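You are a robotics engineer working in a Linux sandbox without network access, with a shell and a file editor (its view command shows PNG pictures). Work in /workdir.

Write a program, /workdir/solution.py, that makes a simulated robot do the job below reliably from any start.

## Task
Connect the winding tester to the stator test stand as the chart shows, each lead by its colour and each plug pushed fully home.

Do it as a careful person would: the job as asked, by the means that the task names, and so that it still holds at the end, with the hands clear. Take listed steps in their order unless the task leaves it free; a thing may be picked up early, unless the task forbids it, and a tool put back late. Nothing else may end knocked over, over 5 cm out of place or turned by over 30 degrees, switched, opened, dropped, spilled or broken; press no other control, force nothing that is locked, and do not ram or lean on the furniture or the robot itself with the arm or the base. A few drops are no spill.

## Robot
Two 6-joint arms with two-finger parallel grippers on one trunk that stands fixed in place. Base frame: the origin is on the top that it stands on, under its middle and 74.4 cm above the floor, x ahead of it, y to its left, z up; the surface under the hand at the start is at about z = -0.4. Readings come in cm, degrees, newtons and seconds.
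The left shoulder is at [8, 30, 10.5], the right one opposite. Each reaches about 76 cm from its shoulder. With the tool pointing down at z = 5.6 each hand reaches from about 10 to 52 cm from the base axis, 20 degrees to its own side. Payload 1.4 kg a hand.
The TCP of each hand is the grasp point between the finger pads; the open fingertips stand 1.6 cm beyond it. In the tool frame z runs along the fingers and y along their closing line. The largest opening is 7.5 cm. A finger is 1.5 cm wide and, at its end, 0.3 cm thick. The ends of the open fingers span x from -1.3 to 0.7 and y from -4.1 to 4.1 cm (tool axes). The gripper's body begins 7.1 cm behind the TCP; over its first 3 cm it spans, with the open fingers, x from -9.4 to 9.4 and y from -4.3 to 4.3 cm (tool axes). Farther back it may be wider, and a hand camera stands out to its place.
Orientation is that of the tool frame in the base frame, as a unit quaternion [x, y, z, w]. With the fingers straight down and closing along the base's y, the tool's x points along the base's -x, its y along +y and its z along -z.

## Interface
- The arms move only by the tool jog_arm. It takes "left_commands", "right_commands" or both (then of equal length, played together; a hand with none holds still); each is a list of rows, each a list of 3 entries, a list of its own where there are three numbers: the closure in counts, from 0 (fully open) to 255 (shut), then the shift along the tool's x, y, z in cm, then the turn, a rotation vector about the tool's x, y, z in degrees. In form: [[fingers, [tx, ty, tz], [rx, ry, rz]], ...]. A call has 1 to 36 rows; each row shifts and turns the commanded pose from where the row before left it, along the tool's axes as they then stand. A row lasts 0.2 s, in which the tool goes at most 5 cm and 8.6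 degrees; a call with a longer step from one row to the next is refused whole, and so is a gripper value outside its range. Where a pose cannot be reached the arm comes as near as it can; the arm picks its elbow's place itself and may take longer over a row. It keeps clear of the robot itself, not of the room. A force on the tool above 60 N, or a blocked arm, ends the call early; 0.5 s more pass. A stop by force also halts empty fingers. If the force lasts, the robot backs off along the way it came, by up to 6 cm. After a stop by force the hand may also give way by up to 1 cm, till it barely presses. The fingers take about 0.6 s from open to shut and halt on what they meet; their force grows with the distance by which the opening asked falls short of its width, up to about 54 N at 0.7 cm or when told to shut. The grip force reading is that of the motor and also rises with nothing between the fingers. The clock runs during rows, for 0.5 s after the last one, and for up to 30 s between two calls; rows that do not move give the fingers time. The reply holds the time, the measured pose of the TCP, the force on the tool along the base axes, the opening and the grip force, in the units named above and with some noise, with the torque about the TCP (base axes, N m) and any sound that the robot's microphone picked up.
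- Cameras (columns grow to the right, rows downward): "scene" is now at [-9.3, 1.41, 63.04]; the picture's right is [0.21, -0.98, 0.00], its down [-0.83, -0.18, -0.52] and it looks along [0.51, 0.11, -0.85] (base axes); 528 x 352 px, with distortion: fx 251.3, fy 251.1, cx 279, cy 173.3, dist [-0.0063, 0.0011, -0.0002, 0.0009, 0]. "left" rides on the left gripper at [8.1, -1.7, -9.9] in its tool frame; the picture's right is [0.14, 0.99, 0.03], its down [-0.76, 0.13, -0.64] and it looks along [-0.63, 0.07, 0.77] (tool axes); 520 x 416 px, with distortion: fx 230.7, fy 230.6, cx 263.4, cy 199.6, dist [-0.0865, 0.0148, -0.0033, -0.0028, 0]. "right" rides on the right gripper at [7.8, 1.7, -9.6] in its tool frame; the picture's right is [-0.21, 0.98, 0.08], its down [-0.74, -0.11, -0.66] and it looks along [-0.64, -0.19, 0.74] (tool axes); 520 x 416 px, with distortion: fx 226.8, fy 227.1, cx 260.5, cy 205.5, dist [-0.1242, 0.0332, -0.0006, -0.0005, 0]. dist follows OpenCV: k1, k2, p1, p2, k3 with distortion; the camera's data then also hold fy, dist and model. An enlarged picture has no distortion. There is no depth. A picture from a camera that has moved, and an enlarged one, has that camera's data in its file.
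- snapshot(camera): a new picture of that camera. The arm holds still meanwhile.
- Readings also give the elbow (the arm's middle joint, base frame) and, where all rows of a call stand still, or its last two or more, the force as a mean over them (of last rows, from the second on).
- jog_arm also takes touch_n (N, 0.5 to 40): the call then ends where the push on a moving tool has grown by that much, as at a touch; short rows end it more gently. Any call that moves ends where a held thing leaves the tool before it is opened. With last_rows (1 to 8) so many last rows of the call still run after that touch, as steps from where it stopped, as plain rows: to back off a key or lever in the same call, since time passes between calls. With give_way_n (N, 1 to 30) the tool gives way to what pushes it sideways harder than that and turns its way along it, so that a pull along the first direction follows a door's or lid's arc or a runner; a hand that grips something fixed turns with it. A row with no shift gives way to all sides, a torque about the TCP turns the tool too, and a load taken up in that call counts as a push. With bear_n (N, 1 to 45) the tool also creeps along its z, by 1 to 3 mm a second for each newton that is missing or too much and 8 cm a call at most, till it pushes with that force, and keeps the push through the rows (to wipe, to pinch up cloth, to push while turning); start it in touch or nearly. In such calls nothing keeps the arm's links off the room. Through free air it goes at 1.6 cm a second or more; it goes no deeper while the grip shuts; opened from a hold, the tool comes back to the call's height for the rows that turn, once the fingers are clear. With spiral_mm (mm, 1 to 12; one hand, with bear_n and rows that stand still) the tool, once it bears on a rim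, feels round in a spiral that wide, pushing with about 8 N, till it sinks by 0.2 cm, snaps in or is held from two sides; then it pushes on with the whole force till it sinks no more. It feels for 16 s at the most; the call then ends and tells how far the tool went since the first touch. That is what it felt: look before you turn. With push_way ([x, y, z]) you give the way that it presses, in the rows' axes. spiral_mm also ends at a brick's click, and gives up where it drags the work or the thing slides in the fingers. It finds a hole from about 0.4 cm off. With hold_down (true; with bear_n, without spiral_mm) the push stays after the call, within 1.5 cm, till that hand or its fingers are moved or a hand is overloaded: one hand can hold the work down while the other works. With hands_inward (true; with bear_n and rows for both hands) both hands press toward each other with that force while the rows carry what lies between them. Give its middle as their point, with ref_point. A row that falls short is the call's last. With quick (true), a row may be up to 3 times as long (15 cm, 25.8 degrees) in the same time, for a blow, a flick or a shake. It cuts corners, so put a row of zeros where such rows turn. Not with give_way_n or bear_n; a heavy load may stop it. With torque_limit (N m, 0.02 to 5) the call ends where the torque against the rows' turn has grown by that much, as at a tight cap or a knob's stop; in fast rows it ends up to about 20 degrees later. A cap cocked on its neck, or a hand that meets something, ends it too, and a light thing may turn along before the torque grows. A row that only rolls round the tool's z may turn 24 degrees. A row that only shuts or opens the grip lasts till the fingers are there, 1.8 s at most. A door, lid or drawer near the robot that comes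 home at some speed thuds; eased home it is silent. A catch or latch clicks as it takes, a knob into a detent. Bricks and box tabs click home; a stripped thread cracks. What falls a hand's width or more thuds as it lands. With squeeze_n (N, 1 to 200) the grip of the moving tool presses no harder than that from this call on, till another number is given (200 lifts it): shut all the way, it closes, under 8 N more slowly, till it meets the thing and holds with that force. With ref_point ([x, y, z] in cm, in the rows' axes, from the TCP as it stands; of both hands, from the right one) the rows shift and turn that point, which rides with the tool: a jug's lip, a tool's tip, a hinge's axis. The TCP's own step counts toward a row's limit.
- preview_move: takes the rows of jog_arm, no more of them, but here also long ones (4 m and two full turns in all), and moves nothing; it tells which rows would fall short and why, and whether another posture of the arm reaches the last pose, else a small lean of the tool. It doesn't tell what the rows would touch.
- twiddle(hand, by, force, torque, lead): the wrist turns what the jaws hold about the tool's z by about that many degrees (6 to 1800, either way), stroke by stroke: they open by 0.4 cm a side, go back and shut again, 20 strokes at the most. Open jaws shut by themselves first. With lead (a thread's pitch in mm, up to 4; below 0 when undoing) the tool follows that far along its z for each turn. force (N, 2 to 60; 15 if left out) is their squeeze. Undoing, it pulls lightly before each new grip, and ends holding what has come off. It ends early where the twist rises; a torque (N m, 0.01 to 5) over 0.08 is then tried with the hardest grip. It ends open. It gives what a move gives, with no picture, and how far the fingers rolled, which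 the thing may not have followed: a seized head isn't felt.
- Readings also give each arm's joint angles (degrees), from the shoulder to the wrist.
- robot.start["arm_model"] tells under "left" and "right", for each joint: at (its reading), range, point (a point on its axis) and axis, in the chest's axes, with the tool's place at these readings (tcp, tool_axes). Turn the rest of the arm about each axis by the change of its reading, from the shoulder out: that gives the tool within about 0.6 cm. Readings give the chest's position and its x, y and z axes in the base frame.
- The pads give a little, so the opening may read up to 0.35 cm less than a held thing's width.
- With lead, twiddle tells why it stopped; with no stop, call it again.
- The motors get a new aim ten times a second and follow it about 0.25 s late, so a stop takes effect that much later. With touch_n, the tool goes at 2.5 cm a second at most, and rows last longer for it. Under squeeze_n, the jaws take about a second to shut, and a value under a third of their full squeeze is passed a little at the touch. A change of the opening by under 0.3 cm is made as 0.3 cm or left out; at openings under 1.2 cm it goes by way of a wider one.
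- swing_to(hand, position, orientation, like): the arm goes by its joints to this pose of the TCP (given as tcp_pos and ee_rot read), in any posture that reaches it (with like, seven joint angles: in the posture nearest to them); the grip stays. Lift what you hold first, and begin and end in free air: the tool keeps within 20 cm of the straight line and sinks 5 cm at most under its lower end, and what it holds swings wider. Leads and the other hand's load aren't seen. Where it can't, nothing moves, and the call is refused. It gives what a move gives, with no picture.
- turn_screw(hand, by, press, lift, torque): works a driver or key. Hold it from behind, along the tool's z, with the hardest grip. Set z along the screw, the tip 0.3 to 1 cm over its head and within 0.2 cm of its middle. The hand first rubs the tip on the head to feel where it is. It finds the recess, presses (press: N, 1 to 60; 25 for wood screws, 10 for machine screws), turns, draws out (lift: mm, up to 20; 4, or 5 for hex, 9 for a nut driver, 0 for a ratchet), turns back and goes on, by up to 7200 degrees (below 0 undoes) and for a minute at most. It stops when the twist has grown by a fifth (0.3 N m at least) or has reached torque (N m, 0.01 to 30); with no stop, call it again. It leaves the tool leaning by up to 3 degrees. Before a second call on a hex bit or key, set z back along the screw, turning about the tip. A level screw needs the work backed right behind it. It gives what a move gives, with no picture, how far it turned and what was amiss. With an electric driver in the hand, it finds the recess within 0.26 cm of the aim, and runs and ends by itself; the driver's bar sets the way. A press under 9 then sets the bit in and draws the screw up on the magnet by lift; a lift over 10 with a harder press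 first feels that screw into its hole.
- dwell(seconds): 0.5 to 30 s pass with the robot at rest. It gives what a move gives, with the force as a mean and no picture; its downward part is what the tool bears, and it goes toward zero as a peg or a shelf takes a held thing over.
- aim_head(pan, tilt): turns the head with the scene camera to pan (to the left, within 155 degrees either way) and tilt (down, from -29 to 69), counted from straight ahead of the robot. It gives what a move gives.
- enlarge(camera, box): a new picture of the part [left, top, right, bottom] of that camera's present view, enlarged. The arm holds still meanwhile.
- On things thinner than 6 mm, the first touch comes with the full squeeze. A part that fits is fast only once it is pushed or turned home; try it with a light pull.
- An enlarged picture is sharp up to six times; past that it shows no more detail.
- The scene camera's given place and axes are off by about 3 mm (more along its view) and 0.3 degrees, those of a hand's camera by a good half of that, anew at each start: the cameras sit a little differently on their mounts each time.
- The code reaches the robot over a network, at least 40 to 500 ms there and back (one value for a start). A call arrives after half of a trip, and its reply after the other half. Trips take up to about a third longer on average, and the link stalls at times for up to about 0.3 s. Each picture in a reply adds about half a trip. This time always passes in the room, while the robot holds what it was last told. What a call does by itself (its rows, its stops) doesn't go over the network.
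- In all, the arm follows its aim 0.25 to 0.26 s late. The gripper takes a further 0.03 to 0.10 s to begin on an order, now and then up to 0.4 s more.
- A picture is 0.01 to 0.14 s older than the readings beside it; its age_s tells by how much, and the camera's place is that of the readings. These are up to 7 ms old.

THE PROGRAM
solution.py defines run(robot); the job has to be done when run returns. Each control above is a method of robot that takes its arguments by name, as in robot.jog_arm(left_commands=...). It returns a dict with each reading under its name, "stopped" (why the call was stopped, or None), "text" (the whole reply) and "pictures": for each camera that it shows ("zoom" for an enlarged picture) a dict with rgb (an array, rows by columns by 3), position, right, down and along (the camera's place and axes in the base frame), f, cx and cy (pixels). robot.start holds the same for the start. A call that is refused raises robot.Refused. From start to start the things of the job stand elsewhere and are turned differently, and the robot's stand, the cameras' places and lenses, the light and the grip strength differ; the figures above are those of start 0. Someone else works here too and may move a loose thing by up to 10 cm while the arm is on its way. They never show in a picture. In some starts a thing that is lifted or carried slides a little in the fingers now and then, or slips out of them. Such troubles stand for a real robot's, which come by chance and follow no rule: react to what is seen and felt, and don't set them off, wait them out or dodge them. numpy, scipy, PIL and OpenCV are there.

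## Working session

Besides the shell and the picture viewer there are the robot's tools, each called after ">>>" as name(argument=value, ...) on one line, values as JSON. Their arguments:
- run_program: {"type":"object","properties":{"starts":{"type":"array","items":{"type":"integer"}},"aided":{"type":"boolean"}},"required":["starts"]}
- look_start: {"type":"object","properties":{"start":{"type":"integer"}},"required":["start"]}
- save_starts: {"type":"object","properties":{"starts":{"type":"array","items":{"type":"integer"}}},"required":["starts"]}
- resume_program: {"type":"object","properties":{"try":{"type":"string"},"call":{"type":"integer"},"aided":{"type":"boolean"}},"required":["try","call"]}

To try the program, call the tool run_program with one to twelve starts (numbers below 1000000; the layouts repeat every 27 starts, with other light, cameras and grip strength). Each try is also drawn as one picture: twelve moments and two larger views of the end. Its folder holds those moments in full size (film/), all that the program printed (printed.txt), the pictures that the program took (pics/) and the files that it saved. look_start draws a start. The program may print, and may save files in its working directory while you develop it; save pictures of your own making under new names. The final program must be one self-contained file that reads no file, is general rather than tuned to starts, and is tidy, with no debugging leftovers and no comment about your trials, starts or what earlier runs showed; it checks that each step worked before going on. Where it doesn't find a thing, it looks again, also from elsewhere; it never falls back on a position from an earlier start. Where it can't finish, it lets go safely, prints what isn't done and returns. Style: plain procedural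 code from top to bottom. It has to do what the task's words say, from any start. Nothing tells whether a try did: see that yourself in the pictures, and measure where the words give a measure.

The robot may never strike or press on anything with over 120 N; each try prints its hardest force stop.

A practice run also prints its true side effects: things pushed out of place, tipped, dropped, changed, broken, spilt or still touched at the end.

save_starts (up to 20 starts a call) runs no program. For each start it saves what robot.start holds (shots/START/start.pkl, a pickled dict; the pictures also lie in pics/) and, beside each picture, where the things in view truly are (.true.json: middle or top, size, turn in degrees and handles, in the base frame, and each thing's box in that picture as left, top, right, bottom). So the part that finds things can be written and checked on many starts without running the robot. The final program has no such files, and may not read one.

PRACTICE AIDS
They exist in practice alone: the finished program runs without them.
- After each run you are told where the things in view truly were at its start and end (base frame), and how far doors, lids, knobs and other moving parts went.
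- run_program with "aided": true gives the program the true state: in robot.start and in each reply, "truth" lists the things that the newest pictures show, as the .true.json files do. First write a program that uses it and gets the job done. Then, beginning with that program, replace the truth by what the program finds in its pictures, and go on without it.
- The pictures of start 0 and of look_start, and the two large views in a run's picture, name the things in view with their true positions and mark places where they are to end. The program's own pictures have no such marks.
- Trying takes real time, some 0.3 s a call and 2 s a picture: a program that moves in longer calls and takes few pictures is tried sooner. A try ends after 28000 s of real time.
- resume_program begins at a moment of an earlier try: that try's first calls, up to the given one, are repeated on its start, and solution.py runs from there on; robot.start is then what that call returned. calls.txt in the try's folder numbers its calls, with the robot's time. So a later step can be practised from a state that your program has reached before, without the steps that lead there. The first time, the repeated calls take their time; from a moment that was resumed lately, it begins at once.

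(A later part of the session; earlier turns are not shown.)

```bash
cd /workdir; cat parts/20_panels.py parts/30_plugs.py; cat dev/build.py dev/ed.py dev/r.py; ls dev
```

```text
# ---------------------------------------------------------------- the two panels
# A panel's frame lies at its middle socket: x into the device, y to the left, z up.

def socket_places(device):
    return np.outer(np.arange(2, -3, -1) * SOCKET_PITCH * device["scale"], [0, 1, 0])


def panel_pose(cell, x, y, yaw, scale):
    return np.array([x, y, cell["table"] + SOCKET_HEIGHT * scale]), turn([0, 0, yaw])


def find_socket_rows(cell, views):
    """Rough poses of the devices, from rows of five evenly spaced discs."""
    height = cell["table"] + SOCKET_HEIGHT
    image, seen = table_map(views, height)
    image = np.log(blur(image, 0.8) + 12)
    steps = np.array([np.roll(image, np.round(5.0 * way).astype(int), (0, 1))
                      - np.roll(image, np.round(11.0 * way).astype(int), (0, 1)) for way in circle(12)])
    mean = steps.mean(0)
    contrast = np.linalg.norm(mean, axis=-1)
    spread = np.sort(np.linalg.norm(steps - mean, axis=-1), axis=0)[:10].mean(0)
    score = contrast / (contrast + 3 * spread + 0.15) * seen
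    peaks = (score == ndimage.maximum_filter(score, 15)) & (score > 0.42)
    spots = map_points(height)[peaks]
    near = ndimage.maximum_filter(score, 3)
    found = {}
    for first, last in itertools.permutations(spots, 2):
        across = first - last
        scale = np.linalg.norm(across) / (4 * SOCKET_PITCH)
        if not 0.85 < scale < 1.1 or abs(across[0]) > 1.2 * across[1]:
            continue
        pixels = map_pixels(np.linspace(first, last, 5))
        scores = np.sort(sample(near, pixels))
        kind = "stand" if sample(mean, pixels).mean() > 0 else "tester"
        if scores[1] > 0.42 and scores.mean() > found.get(kind, {"score": 0})["score"]:
            middle = (first + last) / 2
            found[kind] = {"kind": kind, "score": scores.mean(), "scale": scale, "plugged": {}, "slides_at": np.inf,
                           "pose": panel_pose(cell, middle[0], middle[1], heading(across) - 90, scale)}
    return found


def panel_grid(device, margin=0.0):
    """Points of the panel's face in its own frame, as the rows and columns of a picture."""
    half = round(DEVICE_WIDTH / 2 * device["scale"] * PRINT_RES)
    top = round((PANEL_HEIGHT[device["kind"]] - SOCKET_HEIGHT) * device["scale"] * PRINT_RES)
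    bottom = round(SOCKET_HEIGHT * device["scale"] * PRINT_RES)
    extra = round(margin * PRINT_RES)
    z, y = np.mgrid[top + extra:-bottom - extra - 1:-1, half + extra:-half - extra - 1:-1] / PRINT_RES
    return np.stack([np.zeros_like(y), y, z], -1)


def panel_pixels(grid, points):
    return (grid[0, 0, 1:] - np.asarray(points)[..., 1:]) * PRINT_RES


def disc_centre(image, guess, radius):
    """Centre of the disc whose rim lies about that far from the guess, and how unround it is."""
    ways = circle(48)
    radii = np.arange(0.62 * radius, 1.38 * radius, 0.5)
    profile = sample(image, guess + ways[:, None] * radii[:, None])
    slope = np.linalg.norm(np.gradient(profile, axis=1), axis=-1)
    best = slope[:, 1:-1].argmax(1) + 1
    each = np.arange(len(ways))
    rim = ways * (radii[best] + 0.5 * peak_offset(*(slope[each, best + k] for k in (-1, 0, 1))))[:, None]
    fit = least_squares(lambda c: np.linalg.norm(rim - c[:2], axis=1) - c[2], [0, 0, radius],
                        loss="cauchy", f_scale=0.7)
    return guess + fit.x[:2], np.median(np.abs(fit.fun))


def measure_panel(cell, device, view):
    """Refines a device's pose in a close picture and keeps its print. False if it doesn't fit."""
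    for _ in range(3):
        grid = panel_grid(device)
        image = blur(resample(view, place(device["pose"], grid))[0], 1.0)
        discs = [disc_centre(image, guess, DISC_RADIUS * device["scale"] * PRINT_RES)
                 for guess in panel_pixels(grid, socket_places(device))]
        centres = np.array([np.r_[0, grid[0, 0, 1:] - centre / PRINT_RES] for centre, _ in discs])
        seen = project(view, place(device["pose"], centres))

        def misfit(guess):
            sockets = place(panel_pose(cell, *guess), socket_places({"scale": guess[3]}))
            return (project(view, sockets) - seen).ravel()

        fit = least_squares(misfit, [*device["pose"][0][:2], heading(device["pose"][1][:, 0]), device["scale"]])
        device.update(pose=panel_pose(cell, *fit.x), scale=fit.x[3])
    grid = panel_grid(device)
    image, inside = resample(view, place(device["pose"], grid))
    note("panel", device["kind"], fit.x, np.abs(fit.fun).max(), max(d[1] for d in discs))  #DBG
    if np.abs(fit.fun).max() > 1.0 or max(unround for _, unround in discs) > 0.8:
        return False
    sockets = panel_pixels(grid, socket_places(device)).round().astype(int)
    allowed = np.zeros(image.shape[:2], np.uint8)
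    allowed[22:-22, 22:-22] = inside[22:-22, 22:-22] > 16
    for socket in sockets:
        cv2.circle(allowed, socket.tolist(), 24, 0, -1)
    corners = cv2.goodFeaturesToTrack(blur(image.mean(-1), 1.5), 70, 0.02, 13, mask=allowed, blockSize=15)
    marks = [(*socket, 22) for socket in sockets] + [(*corner, 14) for corner in corners[:, 0].astype(int)]
    device.update(print=image, marks=marks)
    return True


def match_scores(image, device, mark, reach):
    """Correlation of one patch of the print with a picture of the panel that has a margin of reach."""
    column, row, half = mark
    rows, columns = device["print"].shape[:2]
    top, bottom = max(row - half, 0), min(row + half + 1, rows)
    left, right = max(column - half, 0), min(column + half + 1, columns)
    return cv2.matchTemplate(image[top:bottom + 2 * reach, left:right + 2 * reach],
                             blur(device["print"], 1.0)[top:bottom, left:right], cv2.TM_CCOEFF_NORMED)


def match_marks(device, view, camera, reach):
    """For each mark of the print: its place on the panel and its correlation round where it should show."""
    image, inside = resample({**view, "pose": camera}, panel_grid(device, reach / PRINT_RES))
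    image[inside < 0] = image.mean((0, 1))
    image = blur(image, 1.0) + np.indices(image.shape).sum(0).astype(np.float32) % 2
    grid = panel_grid(device)
    return (np.array([grid[row, column] for column, row, _ in device["marks"]]),
            np.array([match_scores(image, device, mark, reach) for mark in device["marks"]]))


def fit_camera(view, camera, expected, points, shifts, noise):
    """The camera pose that explains marks seen shifted on the panel, held loosely to the expected one."""
    seen = project({**view, "pose": camera}, points - np.c_[np.zeros(len(shifts)), shifts] / PRINT_RES)
    per_cm = view["f"][0] / np.linalg.norm(points - camera[0], axis=1, keepdims=True)

    def misfit(change):
        pose = nudge(camera, change)
        error = (project({**view, "pose": pose}, points) - seen) / per_cm / noise
        return np.r_[error.ravel(), gap(expected[0], pose) / expected[1]]

    fit = least_squares(misfit, np.zeros(6), loss="soft_l1")
    fit = least_squares(misfit, fit.x, loss="cauchy", f_scale=1.5)
    return nudge(camera, fit.x), np.linalg.norm(fit.fun[:-6].reshape(-1, 2), axis=1) * noise


def locate_camera(device, view, doubt):
    """Pose of a hand's camera in the panel's frame, found from the print, or None.

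    doubt is how many degrees the view's own pose may be off."""
    camera = chain(invert(device["pose"]), view["pose"])
    expected = camera, np.r_[[5.0] * 3, [doubt] * 3]
    reach = 90
    points, scores = match_marks(device, view, camera, reach)
    votes = ndimage.maximum_filter(np.clip(scores - 0.55, 0, 1) ** 2, (1, 7, 7))[:, ::2, ::2]
    spread = -(points - points.mean(0))[:, 1:] * PRINT_RES
    best = 0, None
    for slant, stretch in itertools.product(np.arange(-5, 6) * 0.025, np.arange(-3, 4) * 0.03):
        shifts = stretch * spread + slant * spread[:, ::-1] * [-1, 1]
        total = sum(np.roll(vote, -np.round(shift[::-1] / 2).astype(int), (0, 1))
                    for vote, shift in zip(votes, shifts))
        if total.max() > best[0]:
            best = total.max(), shifts + 2 * np.array(np.unravel_index(total.argmax(), total.shape))[::-1] - reach
    if best[1] is None:
        return None
    camera, _ = fit_camera(view, camera, expected, points, best[1], 0.5)
    for reach, noise in ((12, 0.08), (6, 0.03), (4, 0.02)):
        points, scores = match_marks(device, view, camera, reach)
        kept, shifts = [], []
        for point, score in zip(points, scores):
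            row, column = np.unravel_index(score.argmax(), score.shape)
            if score.max() > 0.78 and 0 < row < 2 * reach and 0 < column < 2 * reach:
                kept.append(point)
                shifts.append([column - reach + peak_offset(*score[row, column - 1:column + 2]),
                               row - reach + peak_offset(*score[row - 1:row + 2, column])])
        if len(kept) < 5:
            return None
        camera, errors = fit_camera(view, camera, expected, np.array(kept), np.array(shifts), noise)
    good = np.array(kept)[errors < 0.06]
    STAT.update(marks=len(points), kept=len(kept), good=len(good), med=round(float(np.median(errors)), 3))  #DBG
    return camera if len(good) >= max(5, 0.6 * len(kept)) and np.ptp(good[:, 1]) > 3.5 else None


# ---------------------------------------------------------------- the plugs
# A plug's frame lies in the middle of its body: x toward the pin, z up.

def lying_height(cell):
    return cell["table"] + PLUG_HALF[2] * cell["scale"]


def level(pose):
    return pose[0], turn([0, 0, heading(pose[1][:, 0])])


def upright(pose):
    """Like level, but a plug that clearly slopes keeps its slope."""
    slope = -np.degrees(np.arcsin(pose[1][2, 0]))
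    return nudge(level(pose), [0, 0, 0, 0, slope * (abs(slope) > 5), 0])


def tints(image):
    """Red over green, blue over green and brightness, all as logarithms."""
    red, green, blue = np.moveaxis(np.log(np.asarray(image, np.float32) + 8), -1, 0)
    return np.stack([red - green, blue - green, np.maximum(red, np.maximum(green, blue))], -1)


def tinged(tint, colour, least):
    """From 0 to 1, how clearly each tint is that colour's, with more than the least share of its strength."""
    wanted = np.array(TINTS[colour], np.float32)
    share = tint[..., :2] @ wanted / (wanted @ wanted)
    aligned = share * np.linalg.norm(wanted) / (np.linalg.norm(tint[..., :2], axis=-1) + 1e-6)
    return np.clip((share - least) / 0.25, 0, 1) * np.clip((aligned - 0.8) / 0.08, 0, 1)


def likeness(image, colour):
    """From 0 to 1, how much each pixel looks like a lead of that colour."""
    tint = tints(image)
    if colour != "black":
        return tinged(tint, colour, 0.45)
    darker = np.percentile(tint[..., 2], 75) - tint[..., 2]
    return np.clip((darker - 0.45) / 0.3, 0, 1) * np.clip((0.45 - np.linalg.norm(tint[..., :2], axis=-1)) / 0.2, 0, 1)


def plug_stencil(yaw, res):
    """Weights that answer to a plug seen from above: body and tail on, all round it off."""
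    x, y = np.mgrid[4.4:-4.41:-1 / res, 4.4:-4.41:-1 / res]
    along, across, _ = np.moveaxis(np.stack([x, y, 0 * x], -1) @ turn([0, 0, yaw]), -1, 0)
    across = np.abs(across)
    parts = [(1.0, (np.abs(along) < 1.4) & (across < 0.55)),
             (-0.7, (np.abs(along) < 1.8) & (np.abs(across - 1.45) < 0.25)),
             (-0.6, (np.abs(along - 2.75) < 0.45) & (across < 0.7)),
             (-0.4, (np.abs(along + 3.1) < 0.5) & (np.abs(across - 1.0) < 0.35)),
             (0.3, (np.abs(along + 2.9) < 0.7) & (across < 0.17))]
    return sum(weight * part / part.sum() for weight, part in parts).astype(np.float32)


def plug_candidates(shown, height):
    """Likely poses of plugs in a map of one colour, the best first."""
    small = blur(shown, 1.0)[::2, ::2]
    yaws = np.arange(0, 360, 10)
    scores = np.array([cv2.filter2D(small, -1, plug_stencil(yaw, MAP_RES / 2)) for yaw in yaws])
    best = scores.max(0)
    peaks = np.argwhere((best == ndimage.maximum_filter(best, 11)) & (best > 0.55))
    peaks = sorted(map(tuple, peaks), key=lambda peak: -best[peak])
    points = map_points(height)[::2, ::2]
    return [(best[peak], (points[peak], turn([0, 0, yaws[scores[:, peak[0], peak[1]].argmax()]])))
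            for peak in peaks]


def plug_cloud(scale):
    """Points on the rounded corners of a plug's body."""
    ways = [way for way in itertools.product((0, 0.3, 0.62, 1), repeat=3) if max(way) == 1]
    corner = PLUG_HALF - PLUG_ROUNDING + PLUG_ROUNDING * unit(ways)
    return scale * np.concatenate([corner * signs for signs in itertools.product((-1, 1), repeat=3)])


def outline(view, pose, cloud):
    """Points of a convex body that lie on its outline in the picture, and the outward normals there."""
    pixels = project(view, place(pose, cloud))
    hull = cv2.convexHull(pixels.astype(np.float32), returnPoints=False).ravel()
    hull = np.r_[hull, hull[0]]
    sides = np.diff(pixels[hull], axis=0)
    along = np.r_[0, np.cumsum(np.linalg.norm(sides, axis=1))]
    spots = (np.arange(96) + 0.5) / 96 * along[-1]
    points = np.stack([np.interp(spots, along, values) for values in cloud[hull].T], -1)
    return points, unit(sides[np.searchsorted(along, spots) - 1][:, ::-1] * [1, -1])


def fill(view, points):
    """The pixels that the hull of these points covers."""
    mask = np.zeros(view["image"].shape[:2], np.float32)
    return cv2.fillConvexPoly(mask, cv2.convexHull(project(view, points).round().astype(np.int32)), 1.0)


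def find_edges(view, shown, pixels, normals, reach, width):
    """Where the colour ends along each normal, and how clearly."""
    steps = np.arange(-reach - width, reach + width, 0.5)
    spots = pixels[:, None] + normals[:, None] * steps[:, None]
    window = np.r_[np.ones(round(2 * width)), 0, -np.ones(round(2 * width))] / round(2 * width)
    drop = ndimage.correlate1d(sample(shown, spots), window, axis=1)
    slope = np.linalg.norm(ndimage.gaussian_filter1d(sample(view["image"], spots), 1.6, axis=1, order=1), axis=-1)
    score = np.clip(drop, 0, 1) ** 2 * np.sqrt(slope) * np.clip(1.2 - 0.5 * np.abs(steps) / reach, 0, 1)
    best = np.clip((score * (np.abs(steps) <= reach)).argmax(1), 3, len(steps) - 4)
    each = np.arange(len(pixels))
    best += np.argmax([slope[each, best + k] for k in range(-2, 3)], axis=0) - 2
    return steps[best] + 0.5 * peak_offset(*(slope[each, best + k] for k in (-1, 0, 1))), drop[each, best]


def edge_likeness(view, colour, per_cm, rim, pale):
    """Like likeness, for close views.

    With pale, a face also counts that is only faintly tinged against the rim round the plug; without, only a vivid one.
    Black is told from its soft shadow by being darker than what lies next to it."""
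    tint = tints(blur(view["image"], max(1.0, 0.02 * per_cm)))
    if colour == "black":
        grey = np.clip((0.5 - np.linalg.norm(tint[..., :2], axis=-1)) / 0.2, 0, 1)
        return 0.5 + 0.5 * np.minimum(np.tanh((blur(tint[..., 2], 0.15 * per_cm) - tint[..., 2]) / 0.08), grey)
    shown = tinged(tint, colour, 0.45)
    lead, ground = tint[shown > 0.5], tint[(rim > 0) & (shown < 0.5)]
    if pale and len(ground):
        return 0.4 * shown + 0.6 * tinged(tint - np.median(ground, axis=0), colour, 0.1)
    if not pale and len(lead):
        vivid = np.percentile(np.linalg.norm(lead[:, :2], axis=1), 80) / np.linalg.norm(TINTS[colour])
        return tinged(tint, colour, max(0.45, float(vivid) / 2))
    return shown


def fit_plug(cell, view, colour, guess, doubt, search, first_turn=(0, 0, 0), front=np.inf):
    """The plug's pose from its outline, and the share of the outline that fits.

    doubt tells how far the guess may be off along and about its own axes;
    the plug is sought up to search cm from it. The outline counts up to x = front.
    Seen from behind, the long faces mirror the room, so that only the rear face counts."""
    cloud = whole = plug_cloud(cell["scale"])
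    if unit(guess[0] - view["pose"][0]) @ guess[1][:, 0] > 0.945:
        cloud = whole[whole[:, 0] < 0]
    per_cm = view["f"][0] / ((guess[0] - view["pose"][0]) @ view["pose"][1][:, 2])
    change = np.r_[0.0, 0.0, 0.0, first_turn]
    body, hull, around = (fill(view, place(nudge(guess, change), points))
                          for points in (cloud, whole, whole + 0.3 * np.sign(whole)))
    if per_cm < 0 or body.sum() < (0.8 * per_cm) ** 2:
        return guess, 0.0
    rim = around - hull
    shown = edge_likeness(view, colour, per_cm, rim, cloud is whole)
    if colour == "black":
        soft = blur(body, 0.1 * per_cm)
        body, rim = body * (1 - soft), soft * (1 - body)
    left, top, wide, high = cv2.boundingRect(around.astype(np.uint8))
    stencil = (body / body.sum() - 0.7 * rim / max(rim.sum(), 1))[top:top + high, left:left + wide]
    far = round(search * per_cm)
    area = np.pad(shown, far)[top:top + high + 2 * far, left:left + wide + 2 * far]
    away = np.hypot(*np.mgrid[-far:far + 1, -far:far + 1]) / far
    shift = np.array(cv2.minMaxLoc(cv2.matchTemplate(area, stencil, cv2.TM_CCORR) - 0.1 * away ** 2)[3]) - far
    for reach in (None, 0.35, 0.2, 0.12, 0.08):
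        points, normals = outline(view, nudge(guess, change), cloud)
        pixels = project(view, place(nudge(guess, change), points))
        if reach is None:
            offsets, clear, noise = normals @ shift, np.ones(len(points)), 0.3
        else:
            offsets, clear = find_edges(view, shown, pixels, normals, max(reach * per_cm, 2), max(0.1 * per_cm, 2))
            noise = max(reach / 4, 0.5 / per_cm)
        weight = np.clip((clear - 0.12) / 0.25, 0, 1) * (points[:, 0] < front)

        def errors(change):
            moved = project(view, place(nudge(guess, change), points)) - pixels
            return ((moved * normals).sum(1) - offsets) / per_cm / noise

        def misfit(change):
            error = errors(change)
            return np.r_[0.5 * weight * np.sign(error) * np.sqrt(np.log1p(error ** 2)), change / doubt]

        change = least_squares(misfit, change, x_scale=[0.1, 0.1, 0.1, 3, 3, 3], max_nfev=15).x
    keep("fit", view=view, colour=colour, guess=guess, doubt=doubt, search=search, scale=cell["scale"], pose=nudge(guess, change), edges=pixels + normals * offsets[:, None], weight=weight)  #DBG
    return nudge(guess, change), np.mean(weight * (np.abs(errors(change)) < 2))


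def fit_pitch(cell, view, pose):
    """Tips a plug that is seen from behind about its rear face, till its top ends where the picture shows; or None."""
    pitches = np.arange(-12, 25, 0.1)
    rear = np.array([(PLUG_ROUNDING - PLUG_HALF[0]) * cell["scale"], 0, 0])
    poses = [chain(nudge(pose, [*rear, 0, -pitch, 0]), (-rear, np.eye(3))) for pitch in pitches]
    edge = np.outer(np.linspace(-0.3, 0.3, 25), [0, 1, 0]) + PLUG_HALF[2] * cell["scale"] * UP
    pixels = project(view, [place(each, edge - rear) for each in poses])
    start = project(view, place(pose, edge + rear))
    beyond = (pixels - start)[:, 0] @ unit(pixels[-1, 0] - pixels[0, 0]) > 0.3 * np.linalg.norm(start[-1] - start[0])
    slope = np.linalg.norm(np.median(ndimage.gaussian_filter1d(
        np.log(sample(view["image"], pixels) + 20), 2.0, axis=0, order=1), axis=1), axis=1) * beyond
    earlier = np.maximum.accumulate(np.r_[np.zeros(8), slope[:-8]])
    score = slope / (earlier + 0.004) / (1 + (pitches / np.where(pitches < 0, 4, 8)) ** 2)
    best = (score * (slope == ndimage.maximum_filter1d(slope, 9))).argmax()
    note("pitch", pitches[best], score[best], slope[best] * 100)  #DBG
    amend(pose=poses[best] if score[best] > 1.0 else pose)  #DBG
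    return poses[best] if score[best] > 1.0 else None


import sys,glob
# build.py [final | dev] [file.py ...] ["python line" ...]
args=sys.argv[1:]
s=''.join(open(f).read() for f in sorted(glob.glob('/workdir/parts/*.py')))
if 'final' in args: s=''.join(l for l in s.splitlines(True) if not l.rstrip().endswith('#DBG')).rstrip()+'\n'
else:
    s+=''.join(open(f).read() for f in args if f.endswith('.py'))
    s+=open('/workdir/dev/prelude.py').read()
    s+=''.join(a+'\n' for a in args if '=' in a)
compile(s,'solution.py','exec'); open('/workdir/solution.py','w').write(s); print(args,len(s.splitlines()),'lines')
def sub(path,old,new,count=1):
    p='/workdir/parts/'+path; s=open(p).read()
    assert s.count(old)>=1,(path,old)
    assert count!=1 or s.count(old)==1,(path,old,s.count(old))
    open(p,'w').write(s.replace(old,new))
def func(path,name,new):
    import re
    p='/workdir/parts/'+path; s=open(p).read()
    i=s.index(f'def {name}('); m=re.search(r'\n\n\n(?=def |# ---|$)',s[i:]); j=i+m.end()
    open(p,'w').write(s[:i]+(new.strip('\n')+'\n\n\n' if new else '')+s[j:])

import pickle
FROM=['']
def run(robot):
    cell=pickle.load(open('/workdir/runs/'+FROM[0]+'.pkl','rb')); cell['robot']=robot
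    connect_leads(cell)
a1.py
a2.py
a3.py
a4.py
a5.py
b1.py
b2.py
b3.py
b4.py
b5.py
b6.py
b7.py
build.py
c1.py
c2.py
c3.py
c4.py
c5.py
c6.py
c7.py
clr.py
e1.py
e2.py
e3.py
e4.py
e5.py
e6.py
e7.py
e8.py
e9.py
ed.py
f.sh
f1.py
f2.py
f3.py
f4.py
f5.py
fh.py
fits.py
g1.py
g2.py
g3.py
g4.py
g5.py
held.py
hs.py
kin.py
lay.py
lg.sh
lib0.py
maps.py
mont.py
p.py
pics.py
poses.pkl
pre.py
prelude.py
ps.py
push.py
r.py
slide.py
sum.py
sv.py
takes.pkl
w.py
x0.py
x1.py
x2.py
x3.py
x4.py
```

```bash
cd /workdir; cat dev/prelude.py dev/pre.py dev/sum.py dev/fh.py; cat /tmp/t8.py; cat dev/f.sh
```

```text
import pickle as _pk, time as _tm, traceback as _tb
np.set_printoptions(precision=2,suppress=True,linewidth=250)
STAT={'calls':0,'pics':0}; _KEPT=[]; _ST={'t':0.0,'truth':{}}
def _fmt(a): return f'{a:.2f}' if isinstance(a,(float,np.floating)) else str(a)
def note(*a):
    _ST['f'].write(f"[{STAT['calls']} {_ST['t']:.0f}s] "+' '.join(_fmt(x) for x in a)+'\n'); _ST['f'].flush()
def _slim(x):
    if isinstance(x,dict): return {k:_slim(v) for k,v in x.items() if k!='image'}
    return x
def keep(kind,**k): _KEPT.append(dict(_slim(k),kind=kind,call=STAT['calls']))
class _Proxy:
    def __init__(s,r): s._r=r; s.start=r.start; s.Refused=r.Refused
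    def __getattr__(s,n):
        def f(**k):
            STAT['calls']+=1
            o=getattr(s._r,n)(**k); _ST['t']=o.get('time_s',_ST['t'])
            STAT['pics']+=bool(o.get('pictures'))
            T=o.get('truth')
            if T and o.get('pictures'): _ST['truth']=T['things'] if isinstance(T,dict) else T
            return o
        return f

_run=run
def run(robot):
    _ST['f']=open('log.txt','w'); t=_tm.time()
    try: _run(_Proxy(robot))
    except Exception: note(_tb.format_exc()); print(_tb.format_exc()[-600:])
    note('END real',_tm.time()-t,'cpu',_tm.process_time())
    _pk.dump(_KEPT,open('kept.pkl','wb'))
MAXR=[99]
def checkpoint(cell):
    STAT['round']=STAT.get('round',0)+1
    note('#### ROUND',STAT['round'],{k:d['plugged'] for k,d in cell['devices'].items()})
    _pk.dump({k:v for k,v in cell.items() if k not in('robot','maps')},open(f"cell_{STAT['calls']}.pkl",'wb'))
    return STAT['round']>MAXR[0]
def keep_map(image): cv2.imwrite(f"map_{STAT['calls']:04d}.jpg",image[...,::-1].astype(np.uint8))
def amend(**k): _KEPT[-1].update(k)
ONLY=[]; FIRST=[]
import pickle,sys,json,os,glob,time
sys.path.insert(0,'/workdir/dev')
import numpy as np, cv2
from mont import mont
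np.set_printoptions(precision=2,suppress=True,linewidth=200)
STAT={}; VERB=[True]; KEPT=[]
def note(*a):
    if VERB[0]: print(*a)
def keep(kind,**k): KEPT.append(dict(k,kind=kind))
for f in sorted(glob.glob('/workdir/parts/*.py')): exec(compile(open(f).read(),f,'exec'))
def bgr(im): return np.ascontiguousarray(np.clip(im,0,255).astype(np.uint8)[...,::-1])
def draw_fit(k,size=240,span=3.2,gain=1.0):
    v=k['view']; c=project(v,k['pose'][0]); per=v['f'][0]/((k['pose'][0]-v['pose'][0])@v['pose'][1][:,2]); z=size/(2*span*per)
    M=np.array([[z,0,size/2-z*c[0]],[0,z,size/2-z*c[1]]])
    im=bgr(255*(np.clip(cv2.warpAffine(v['image'],M,(size,size),flags=cv2.INTER_CUBIC),0,255)/255)**gain); T=lambda p:tuple(((np.asarray(p)*z+M[:,2])*16).round().astype(int).tolist())
    pts,_=outline(v,k['pose'],plug_cloud(k['scale']))
    for p in project(v,place(k['pose'],pts)): cv2.circle(im,T(p),8,(255,255,255),-1,cv2.LINE_AA,4)
    for p,w in zip(k['edges'],k['weight']):
        if w>.3: cv2.circle(im,T(p),8,(255,0,255),-1,cv2.LINE_AA,4)
    cv2.circle(im,T(project(v,place(k['pose'],[(PLUG_HALF[0]+PIN_LENGTH)*k['scale'],0,0]))),32,(255,255,0),1,cv2.LINE_AA,4)
    return im
def load_run(d):
    K=pickle.load(open(d+'/kept.pkl','rb'))
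    return K
def pic_file(d,i):
    return sorted([f for f in glob.glob(d+'/pics/*.png') if not os.path.basename(f).startswith('000_')],key=lambda f:int(os.path.basename(f).split('_')[0]))[i-1+int(os.environ.get('OFF',0))]
def with_image(d,v):
    if 'image' not in v: v['image']=cv2.imread(pic_file(d,v['id']))[...,::-1].astype(np.float32)
    return v
def keep_map(image): pass
def checkpoint(cell): pass
def amend(**k): KEPT[-1].update(k)

def pic_view(f):
    j=json.load(open(f[:-4]+'.json')); j['rgb']=cv2.imread(f)[...,::-1]; return as_view(j)
def call_pics(d):
    calls=[int(l.split()[0]) for l in open(d+'/calls.txt') if 'snap' in l or 'enl' in l]
    F=sorted([f for f in glob.glob(d+'/pics/*.png') if not os.path.basename(f).startswith('000_')],key=lambda f:int(os.path.basename(f).split('_')[0]))
    return dict(zip(calls,F[int(os.environ.get('OFF',0)):]))
def cell_at(d,call):
    C=sorted(glob.glob(d+'/cell_*.pkl'),key=lambda f:int(f.split('_')[-1][:-4]))
    return pickle.load(open(([f for f in C if int(f.split('_')[-1][:-4])>=call] or C[-1:])[0],'rb'))
def remap(d,call):
    global scan_bench,keep_map
    call=min((int(f[-8:-4]) for f in glob.glob(d+'/map_*.jpg')),key=lambda c:abs(c-call))
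    P=call_pics(d); cell=cell_at(d,call); got=[]
    scan_bench=lambda cell:[pic_view(P[c]) for c in range(call-5,call+1)]; keep_map=got.append
    map_leads(cell); return cell,got[0]
import sys,glob,re
for d in sorted(glob.glob(f'/workdir/runs/{sys.argv[1]}_start*'),key=lambda d:int(d.split('start')[1])):
    if sys.argv[2:] and d.split('start')[1] not in sys.argv[2:]: continue
    o=[]; nl=nf=0; last=None; dev={}; n=0
    for l in open(d+'/log.txt'):
        m=re.match(r'\[(\d+) (\d+)s\] (.*)',l)
        if not m:
            if 'Error' in l or 'Refused' in l: o.append(l.strip()[:120])
            continue
        c,t,x=m.groups(); w=re.sub(r'[][(),]|array',' ',x).split()
        if not w: continue
        if w[0]=='==': o.append(f"| {c} "+(f"{w[2][:3]}>{w[3][0]} {w[4][0]}{w[5][0]}{w[6][:2]}" if w[1]=='PLUG' else ' '.join(w[1:]))); nl=nf=0; last=None
        elif w[0]=='line': nl+=1
        elif w[0]=='FED': nf+=w[-1]=='0.00'
        elif w[0]=='PUSH': last=w
        elif w[0]=='touch': o.append(f"hold@{last[3]}" if last else 'hold')
        elif w[0]=='SNAP': o.append(f"s{w[3]}")
        elif w[0]=='PLUGGED': n+=w[3]=='True'; o.append((f"f{nf}" if nf>2 else '')+(f" FALSE last@{last and last[3]}({last and last[4]})" if w[3]=='False' else ''))
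        elif w[0]=='SETBACK': o.append(f'SETB'+(f'(l{nl}f{nf})' if nl else ''))
        elif w[0]=='TAKE': o.append(f'TF{w[2]}@{c}')
        elif w[0]=='follow' and w[1]!='FAILED': dev.setdefault(w[1][0],[]).append([float(v) for v in w[4:7]])
        elif w[0]=='SAYS' and 'snap' not in x and 'so far' not in x: o.append(f"<{c}:"+(re.sub(r'SAYS |.*\(row \d+: (the arm would )?|stopped in row \d+ \(\w+ hand\):|the force on the tool passed its','',x)[:36])+'>')
        elif w[0] in('NO','!!') or 'FAILED' in x: o.append(f'<{c}:'+re.sub(r'\.? +',' ',x[3:])[:40]+'>' if w[0]=='!!' else f'<{c}:{x[:14]}>')
        elif w[0]=='END': o.append(f'END {c} {t}s')
    mv=' '.join(f"{k}:{v[-1][0]-v[0][0]:.1f},{v[-1][1]-v[0][1]:.1f},{v[-1][2]-v[0][2]:.0f}" for k,v in dev.items())
    print('##',d.split('start')[1],f'[{n}/10 {mv}]',' '.join(filter(None,o)))
import sys,glob,re
# hole search sequences: fh.py RUN [all]
for d in sorted(glob.glob(f'/workdir/runs/{sys.argv[1]}_start*'),key=lambda d:int(d.split('start')[1])):
    o=[]; sits=''; n=0
    for l in open(d+'/log.txt'):
        w=re.sub(r'[][]',' ',l).split()
        if len(w)<3: continue
        if w[2]=='sits': sits=f"{w[0]} a{w[4]} u{w[5]} p{float(w[6]):.0f}"; o=[]; n=0
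        if w[2]=='==': o=[]; n=0; sits=w[0]
        f=lambda v:','.join(f'{float(x)*100:.0f}' for x in v)
        if w[2]=='FED': n+=w[-2]=='2.50'; o.append((f"|{f(w[7:9])}: " if w[-2]=='2.50' else '')+f(w[10:13])); c=w[3][:3]
        if w[2]=='PUSH' and sum('P' in x for x in o)<4: o.append(f"P{w[5]}:"+f(w[6:9]))
        if o and (w[2]=='SETBACK' or w[2]=='SNAP' and (n>2 or 'all' in sys.argv)) and n: print(d.split('start')[1],c,sits,' '.join(o),w[2][:4]); o=[]
exec(open('/workdir/dev/pre.py').read())
for r in ['025_start1','025_start2','025_start3','025_start4','025_start5','025_start7','023_start0','023_start6','023_start11']:
    C=sorted(glob.glob(f'runs/{r}/cell_*.pkl'),key=lambda f:int(f.split('_')[-1][:-4])); cell=pickle.load(open(C[0],'rb')); o=[]; VERB[0]=False
    for dev in (cell['devices']['stand'],cell['devices']['tester']):
        for colour in sorted(COLOURS,key=dev['sockets'].get)[::1 if dev['kind']=='stand' else 2]:
            t=time.time(); hand=plugging_hand(cell,dev,colour); t=time.time()-t
            mouth = socket_pose(dev, colour, dev["pose"]); j=chain(chain(mouth, ([-2.0, 0, 0], np.eye(3))), plugging_grip(cell))
            e,h=choose_hold(cell,OTHER[hand],dev,colour,j)
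            o.append(f"{dev['kind'][0]}{dev['sockets'][colour]}{hand[0]} "+(f"{'P' if h['opening'] else round(np.degrees(np.arcsin(-h['way'][0])))} {h['dbg'][0]}" if h else '-'))
    print(r[9:],'|'.join(o),f'{t:.1f}s',flush=True)
#!/bin/bash
awk -F'[[ ]' -v a=$2 -v b=$3 '{if ($0 ~ /^\[[0-9]+ /) c=$2+0} c>=a && c<=b' runs/$1/log.txt | grep -vE "settle|hold |hands|seat|follow [ts]${4:+|$4}" | sed -E 's/  +/ /g; s/np.float64//g; s/ [0-9]+s\]/]/; s/\. / /g' | cut -c1-170
```

```bash
cd /workdir; python3 dev/fh.py 035 all | cut -c1-230 | head -60
```

```text
8 blu 92 a-0.10 u-0.06 p1 |0,10: 39,0,4 P6:91,-1,-31 P8:102,-1,-40 P10:111,-2,-39 P6:121,-1,-42 SNAP
8 blu 229 a-0.34 u0.05 p-2 |0,10: 32,0,3 P6:119,1,1 P8:146,1,-3 P10:169,1,-6 SNAP
8 red 286 a-0.14 u0.03 p1 |0,10: 20,-1,4 104,-0,7 P6:117,-0,2 P8:145,-1,-1 SNAP
8 red 354 a-0.70 u-0.22 p0 |0,10: -52,-20,13 -34,2,-49 |0,10: -94,-25,14 -95,-49,-72 |0,10: -50,12,-3 -33,5,-52 |0,20: -92,-38,61 |0,0: -43,7,34 -30,5,-51 |0,10: -96,-104,127 |12,10: -95,-25,7 |-12,10: -45,9,-0 -33,2,-65 |0,35: -8
8 red 507 a0.08 u0.10 p1 |0,10: 19,1,6 94,0,5 P6:111,-1,-4 P6:125,-1,-6 P8:149,-1,-9 SNAP
8 gre 627 a-0.07 u-0.13 p4 |0,10: 31,4,8 P6:117,1,-10 P6:132,1,-13 P8:145,1,-24 P10:158,-0,-29 SNAP
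8 gre 810 a-0.07 u0.23 p1 |0,10: 15,1,7 95,1,7 P6:114,1,0 P8:140,1,-13 SNAP
8 bla 912 a-0.06 u-0.04 p1 |0,10: 29,-1,4 P6:95,1,-2 P8:117,1,-8 P10:130,0,-25 P12:143,1,-27 SNAP
8 bla 1008 a0.64 u-0.09 p2 |0,10: 31,2,5 P6:71,0,-21 P6:101,1,-23 P8:117,1,-24 P10:127,1,-25 SNAP
8 yel 1090 a-0.29 u0.02 p4 |0,10: 29,-0,5 P6:93,2,-1 P8:114,1,-8 P10:125,1,-27 P12:137,1,-28 SNAP
8 yel 1195 a0.40 u-0.14 p1 |0,10: 16,-0,7 98,0,6 P6:113,1,-16 P8:125,1,-20 P10:138,1,-22 P12:155,2,-25 SNAP
27 gre 96 a-0.22 u-0.38 p-3 |0,10: -4,1,11 100,4,18 P6:114,2,6 P8:157,3,6 SNAP
27 gre 181 a0.13 u-0.05 p-0 |0,10: 12,-1,8 102,-1,-14 P6:117,-2,-17 P8:137,3,-14 SNAP
27 blu 237 a-0.25 u0.01 p1 |0,10: 25,-3,4 P6:110,-1,3 P8:127,-1,1 P10:162,-1,-2 SNAP
27 blu 342 a-0.71 u0.02 p-2 |0,10: 43,-2,8 P6:155,-6,-8 P8:211,-5,-13 SNAP
27 red 395 a-0.31 u0.03 p1 |0,10: -22,-25,31 44,0,20 P6:55,1,17 P8:107,1,15 P10:113,0,9 P12:120,0,6 SNAP
27 red 472 a-0.14 u0.00 p1 |0,10: 17,-2,4 103,-2,5 P6:124,-2,4 P8:151,-2,3 SNAP
27 bla 539 a0.11 u0.04 p1 |0,10: 13,-0,-5 87,2,-4 P6:116,1,-5 P8:132,1,-5 P10:154,1,-4 SNAP
27 bla 631 a0.16 u0.01 p1 |0,10: 30,3,5 P6:128,2,-3 P8:167,2,-3 SNAP
27 yel 698 a0.10 u0.06 p3 |0,10: 20,1,5 111,2,6 P6:148,2,4 SNAP
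27 yel 935 a-0.46 u0.02 p1 |0,10: -13,40,-32 |0,10: 1,4,-3 79,-2,-0 P6:112,-2,-14 P8:126,-2,-16 P10:142,-4,-22 P12:161,-4,-22 SNAP
28 blu 216 a-0.60 u0.24 p1 |0,10: 29,1,6 P6:25,-0,-13 P8:22,0,-16 P10:17,-1,-42 P12:12,81,-345 SETB
28 blu 285 a-0.27 u0.19 p1 |0,10: 27,-0,3 P6:136,1,1 P8:158,1,-3 SNAP
28 red 471 a-0.22 u0.06 p2 |0,10: 33,4,-1 P6:142,9,-12 P8:150,11,-16 P6:185,11,-16 SNAP
28 red 558 a-0.39 u-0.14 p-4 |0,10: 29,1,6 P6:129,-0,2 P8:157,1,-1 SNAP
28 gre 613 a0.11 u0.37 p2 |0,10: 28,2,2 P6:138,1,-0 P8:158,1,-5 SNAP
28 gre 688 a-0.09 u0.39 p2 |0,10: 18,3,5 98,1,1 P6:111,1,-8 P8:156,1,-12 SNAP
28 bla 759 a-0.14 u0.09 p3 |0,10: 44,10,2 P6:165,11,0 SNAP
28 bla 845 a-0.55 u0.17 p1 |0,10: 25,1,3 129,-0,6 P6:152,-1,-7 SNAP
28 yel 1009 a-0.54 u0.18 p1 |0,10: 26,0,3 P6:111,1,-3 P8:155,1,-9 SNAP
28 yel 1121 a-0.38 u0.28 p1 |0,10: 42,9,2 P6:161,9,-8 P8:174,9,-14 SNAP
28 blu 1254 a0.24 u0.21 p0 |0,10: 41,3,2 P6:171,4,-2 SNAP
29 blu 99 a-0.25 u0.16 p2 |0,10: 38,-0,4 P6:170,-2,-1 SNAP
29 blu 223 a-0.86 u0.29 p1 |0,10: 46,8,18 P6:170,10,-9 P8:214,10,-27 SNAP
29 gre 278 a0.00 u0.33 p1 |0,10: -4,2,1 111,0,9 P6:152,-1,3 SNAP
29 gre 346 a-0.42 u-0.67 p-2 |0,10: 5,-48,-9 |0,10: 40,8,6 P6:180,8,-8 SNAP
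29 bla 406 a0.25 u-0.14 p1 |0,10: 26,1,4 P6:159,3,4 SNAP
29 bla 537 a0.26 u-0.04 p0 |0,10: 26,2,4 P6:155,1,4 SNAP
29 red 640 a0.11 u0.02 p-0 |0,10: 27,2,3 P6:156,1,2 SNAP
30 yel 572 a-0.31 u0.07 p1 |0,10: 28,2,7 P6:57,1,-54 SETB
32 blu 98 a-0.09 u-0.03 p1 |0,10: 36,1,3 P6:146,-0,0 P8:165,-0,-4 SNAP
32 blu 372 a-0.66 u0.04 p3 |0,10: 50,-9,5 P6:200,-10,-5 SNAP
32 gre 421 a0.10 u-0.01 p0 |0,10: 17,-3,4 117,-5,6 P6:149,-4,4 SNAP
32 gre 488 a0.07 u-0.04 p0 |0,10: 3,1,-2 149,3,-1 P6:157,2,-7 P8:157,2,-9 P10:158,2,-12 P12:158,2,-14 SETB
32 bla 715 a0.25 u0.06 p-0 |0,10: 31,-0,5 P6:156,0,7 SNAP
32 bla 798 a-0.04 u-0.20 p-5 |0,10: 30,3,5 P6:157,-1,4 SNAP
32 red 874 a-0.13 u-0.03 p2 |0,10: 36,3,6 P6:140,3,-1 P8:171,2,-7 SNAP
34 gre 135 a-0.72 u0.09 p1 |0,10: 38,9,-4 P6:127,10,-8 P8:150,9,-15 P10:186,9,-18 SNAP
34 gre 256 a-0.02 u-0.14 p-1 |0,10: 25,2,4 107,0,3 P6:119,0,-4 P8:157,-0,-4 SNAP
34 blu 313 a-0.76 u0.18 p2 |0,10: 19,12,-6 158,10,-3 P6:173,9,-19 P8:212,10,-20 SNAP
34 blu 416 a-0.24 u0.10 p-1 |0,10: 32,-4,3 P6:122,-5,-3 P8:147,-4,-8 P10:177,-4,-13 SNAP
34 red 470 a-0.31 u0.01 p1 |0,10: 28,2,6 P6:110,2,-1 P8:136,3,-25 P10:149,2,-27 SNAP
34 red 526 a-0.51 u0.06 p2 |0,10: 36,9,1 P6:123,7,-27 P8:137,5,-35 P10:148,5,-37 P12:165,5,-38 SNAP
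34 bla 585 a-0.25 u-0.01 p1 |0,10: 1,5,1 93,6,6 P6:110,5,-1 P8:147,6,-4 SNAP
34 bla 779 a-0.19 u0.01 p0 |0,10: 35,-6,3 P6:112,-9,-2 P8:144,-8,-4 P10:159,-8,-7 SNAP
34 yel 881 a-0.31 u0.20 p2 |0,10: 28,-1,4 P6:102,-1,-1 P8:123,-1,-7 P10:139,-0,-24 P12:153,-1,-23 SNAP
34 yel 980 a-0.04 u0.04 p7 |0,10: -11,-18,-13 -1,-99,-97 |0,10: -9,-16,-19 -2,-102,-106 |0,10: -7,-13,-33 |0,20: -9,-13,-12 -2,-99,-86 |0,0: -4,3,-34 -2,-85,-101 |0,10: -5,-0,-33 |12,10: -2,19,-26 |-12,10: -8,-14,-37 |0,35: -2,-6,
36 blu 96 a-0.34 u-0.05 p-1 |0,10: 30,-1,5 P6:136,-1,-0 P8:166,-1,-5 SNAP
36 blu 226 a-0.61 u0.02 p-2 |0,10: 32,-3,11 P6:-56,6,-348 SETB
36 yel 356 a-0.30 u0.18 p2 |0,10: 34,-2,7 P6:128,-2,-7 P8:161,-2,-17 SNAP
```

```bash
cd /workdir; grep -h PUSH runs/035_start32/log.txt runs/035_start36/log.txt | sed -E 's/  +/ /g' | cut -c1-120 | awk 'NR>3 && NR<50' | grep -E "green stand|yellow" | head -34; echo; grep -hE "PUSH|slid|touch" runs/035_start43/log.txt | sed -E 's/  +/ /g' | cut -c1-100 | head -24
```

```text
[501 834s] PUSH green stand 6 [ 1.57 0.02 -0.07] [0.13 0.23 0.33] [-1.2 1.2 -0.7]
[503 841s] PUSH green stand 8 [ 1.57 0.02 -0.09] [0.07 0.04 0. ] [-0.8 1.3 -0.5]
[505 847s] PUSH green stand 10 [ 1.58 0.02 -0.12] [ 0. 0.03 -0.02] [-0.8 1.1 -0.5]
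[507 852s] PUSH green stand 12 [ 1.58 0.02 -0.14] [0.05 0.02 0.05] [-1.1 0.9 -0.5]
[509 858s] PUSH green stand 14 [ 1.58 0.02 -0.2 ] [0.07 0.01 0.09] [-1.1 1.3 -0.5]
[511 864s] PUSH green stand 16 [ 1.59 0.01 -0.23] [0.09 0.02 0.05] [-1.2 1.6 -0.5]
[513 870s] PUSH green stand 18 [ 1.6 0. -0.22] [ 0.15 0.01 -0.19] [-1.7 1.4 -0.1]
[515 876s] PUSH green stand 21 [ 1.75 0.05 -0.19] [ 0.57 0.09 -1.14] [-1.5 0.3 0.8]
[527 901s] PUSH green stand 6 [ 1.63 0.01 -0.21] [0. 0.04 0.13] [-1.4 1. -0.6]
[652 1123s] PUSH green stand 6 [ 1.25 0.05 -0.01] [ 0.72 0.06 -1.43] [-1.7 0.2 1.1]
[664 1150s] PUSH green stand 6 [ 1.44 0.04 -0.04] [0.05 0.09 0.14] [-1.8 0.8 -0.3]
[367 488s] PUSH yellow stand 6 [ 1.28 -0.02 -0.07] [-0.04 -0.06 -0.14] [-0.8 -0.3 1.1]
[369 494s] PUSH yellow stand 8 [ 1.61 -0.02 -0.17] [0.01 0.04 0.06] [-0.7 0.8 0.8]
[468 638s] PUSH yellow tester 6 [ 1.33 -0.01 0.07] [0.05 0.25 0.32] [ 0.2 -0. -0.7]
[470 645s] PUSH yellow tester 8 [ 1.34 -0.01 0.03] [0.01 0.05 0.05] [ 0.1 0.5 -0.8]
[472 650s] PUSH yellow tester 10 [ 1.35 -0.02 0.01] [-0. 0.03 0.01] [ 0.3 0.4 -0.9]
[474 656s] PUSH yellow tester 12 [ 1.38 -0.02 0. ] [0.02 0.04 0.05] [ 0.3 0.4 -0.9]
[476 662s] PUSH yellow tester 14 [ 1.4 -0.02 -0.01] [0.07 0.04 0.11] [ 0.3 0.3 -1. ]
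[478 668s] PUSH yellow tester 16 [ 1.39 -0.02 -0.02] [0.04 0.04 0.04] [ 0. 0.3 -1.1]
[480 674s] PUSH yellow tester 18 [ 1.44 -0.02 -0.03] [0.03 0.02 0.08] [-0. -0.1 -1. ]
[692 984s] PUSH green stand 6 [1.03 0.04 0.01] [ 0.1 0.13 -0.35] [-1.1 0.4 0.7]
[694 988s] PUSH green stand 8 [1.27 0.04 0.01] [0.08 0.05 0.03] [-0.5 1.1 -0.3]
[696 993s] PUSH green stand 10 [ 1.52 0.02 -0.05] [0.01 0.07 0.15] [-0.6 0.7 -0.2]

[108 148s] PUSH red stand 6 [ 1.12 -0.01 -0.03] [-0.08 0.01 -0.04] [-0.6 -0. 1.3]
[110 155s] PUSH red stand 8 [ 1.3 -0.01 -0.07] [ 0.01 -0. 0.01] [-0.9 0.3 0.9]
[112 161s] PUSH red stand 10 [ 1.48 -0.01 -0.13] [-0. -0.01 -0.06] [-0.8 0.7 0.9]
[114 168s] PUSH red stand 12 [ 1.66 -0.01 -0.13] [0.07 0. 0.14] [-0.4 0.7 0.6]
[217 318s] PUSH red tester 6 [ 1.06 -0. 0.03] [0.06 0.23 0.3 ] [-0.7 0.3 0.2]
[219 325s] PUSH red tester 8 [ 1.3 0. -0.01] [0. 0.04 0. ] [-0.7 0.8 0.2]
[221 332s] PUSH red tester 10 [ 1.51 0. -0.05] [-0.01 0.01 -0.04] [-1.1 0.6 0.2]
[278 417s] PUSH green stand 6 [1.27 0.02 0.02] [ 0.01 -0.02 -0.17] [-1.1 1.2 0.9]
[280 423s] PUSH green stand 8 [1.51 0.05 0. ] [ 0.06 -0.01 -0.11] [-0.7 1. 0.8]
[329 499s] PUSH green tester 6 [ 1.09 -0.06 -0.02] [ 0. -0.01 0.13] [-2. -0.3 -0. ]
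[331 506s] PUSH green tester 8 [ 1.28 -0.05 -0.09] [ 0.06 -0.09 -0.2 ] [-2. 0.8 0.8]
[333 512s] PUSH green tester 10 [ 1.62 -0.05 -0.14] [-0.02 -0.03 0.03] [-1.5 0.4 0.4]
[389 592s] PUSH blue stand 6 [ 0.27 0.42 -1.96] [ 0.06 -0.24 -0.3 ] [-0.9 2.6 0.3]
[456 682s] PUSH blue stand 6 [ 0.89 -0.03 -0.19] [-0.08 -0.18 -0.46] [-2.6 0. 0.4]
[458 688s] PUSH blue stand 8 [ 1.08 -0.02 -0.21] [ 0.02 -0.02 0.02] [-1.8 0.9 0.1]
[460 695s] PUSH blue stand 10 [ 1.17 -0.03 -0.2 ] [-0.02 0.02 0.01] [-2. 0.8 -0. ]
[462 701s] PUSH blue stand 12 [ 1.3 -0.03 -0.21] [0.03 0.05 0.1 ] [-2.3 0.8 0.2]
[464 708s] PUSH blue stand 14 [ 1.47 -0.03 -0.19] [0.02 0.08 0.07] [-2.1 0.6 0.3]
[466 713s] PUSH blue stand 16 [ 1.69 -0.02 -0.17] [0.04 0.09 0.26] [-1.7 0. 0. ]
[525 802s] PUSH blue tester 6 [ 0.66 -0. -0.24] [ 1.26 -0.31 0.97] [-3.3 -0.7 0. ]
[525 802s] !! slid 6 1.20
[529 815s] touch [-0.23 -0.11 0.25] [-0.1 0. -1. ]
[537 829s] PUSH blue tester 6 [ 0.95 0.01 -0.3 ] [0.06 0.06 0.1 ] [-1.1 1.1 -0.2]
[539 836s] PUSH blue tester 8 [ 1.13 0.02 -0.27] [ 0.17 0.02 -0.4 ] [-1.3 0.8 0.2]
```

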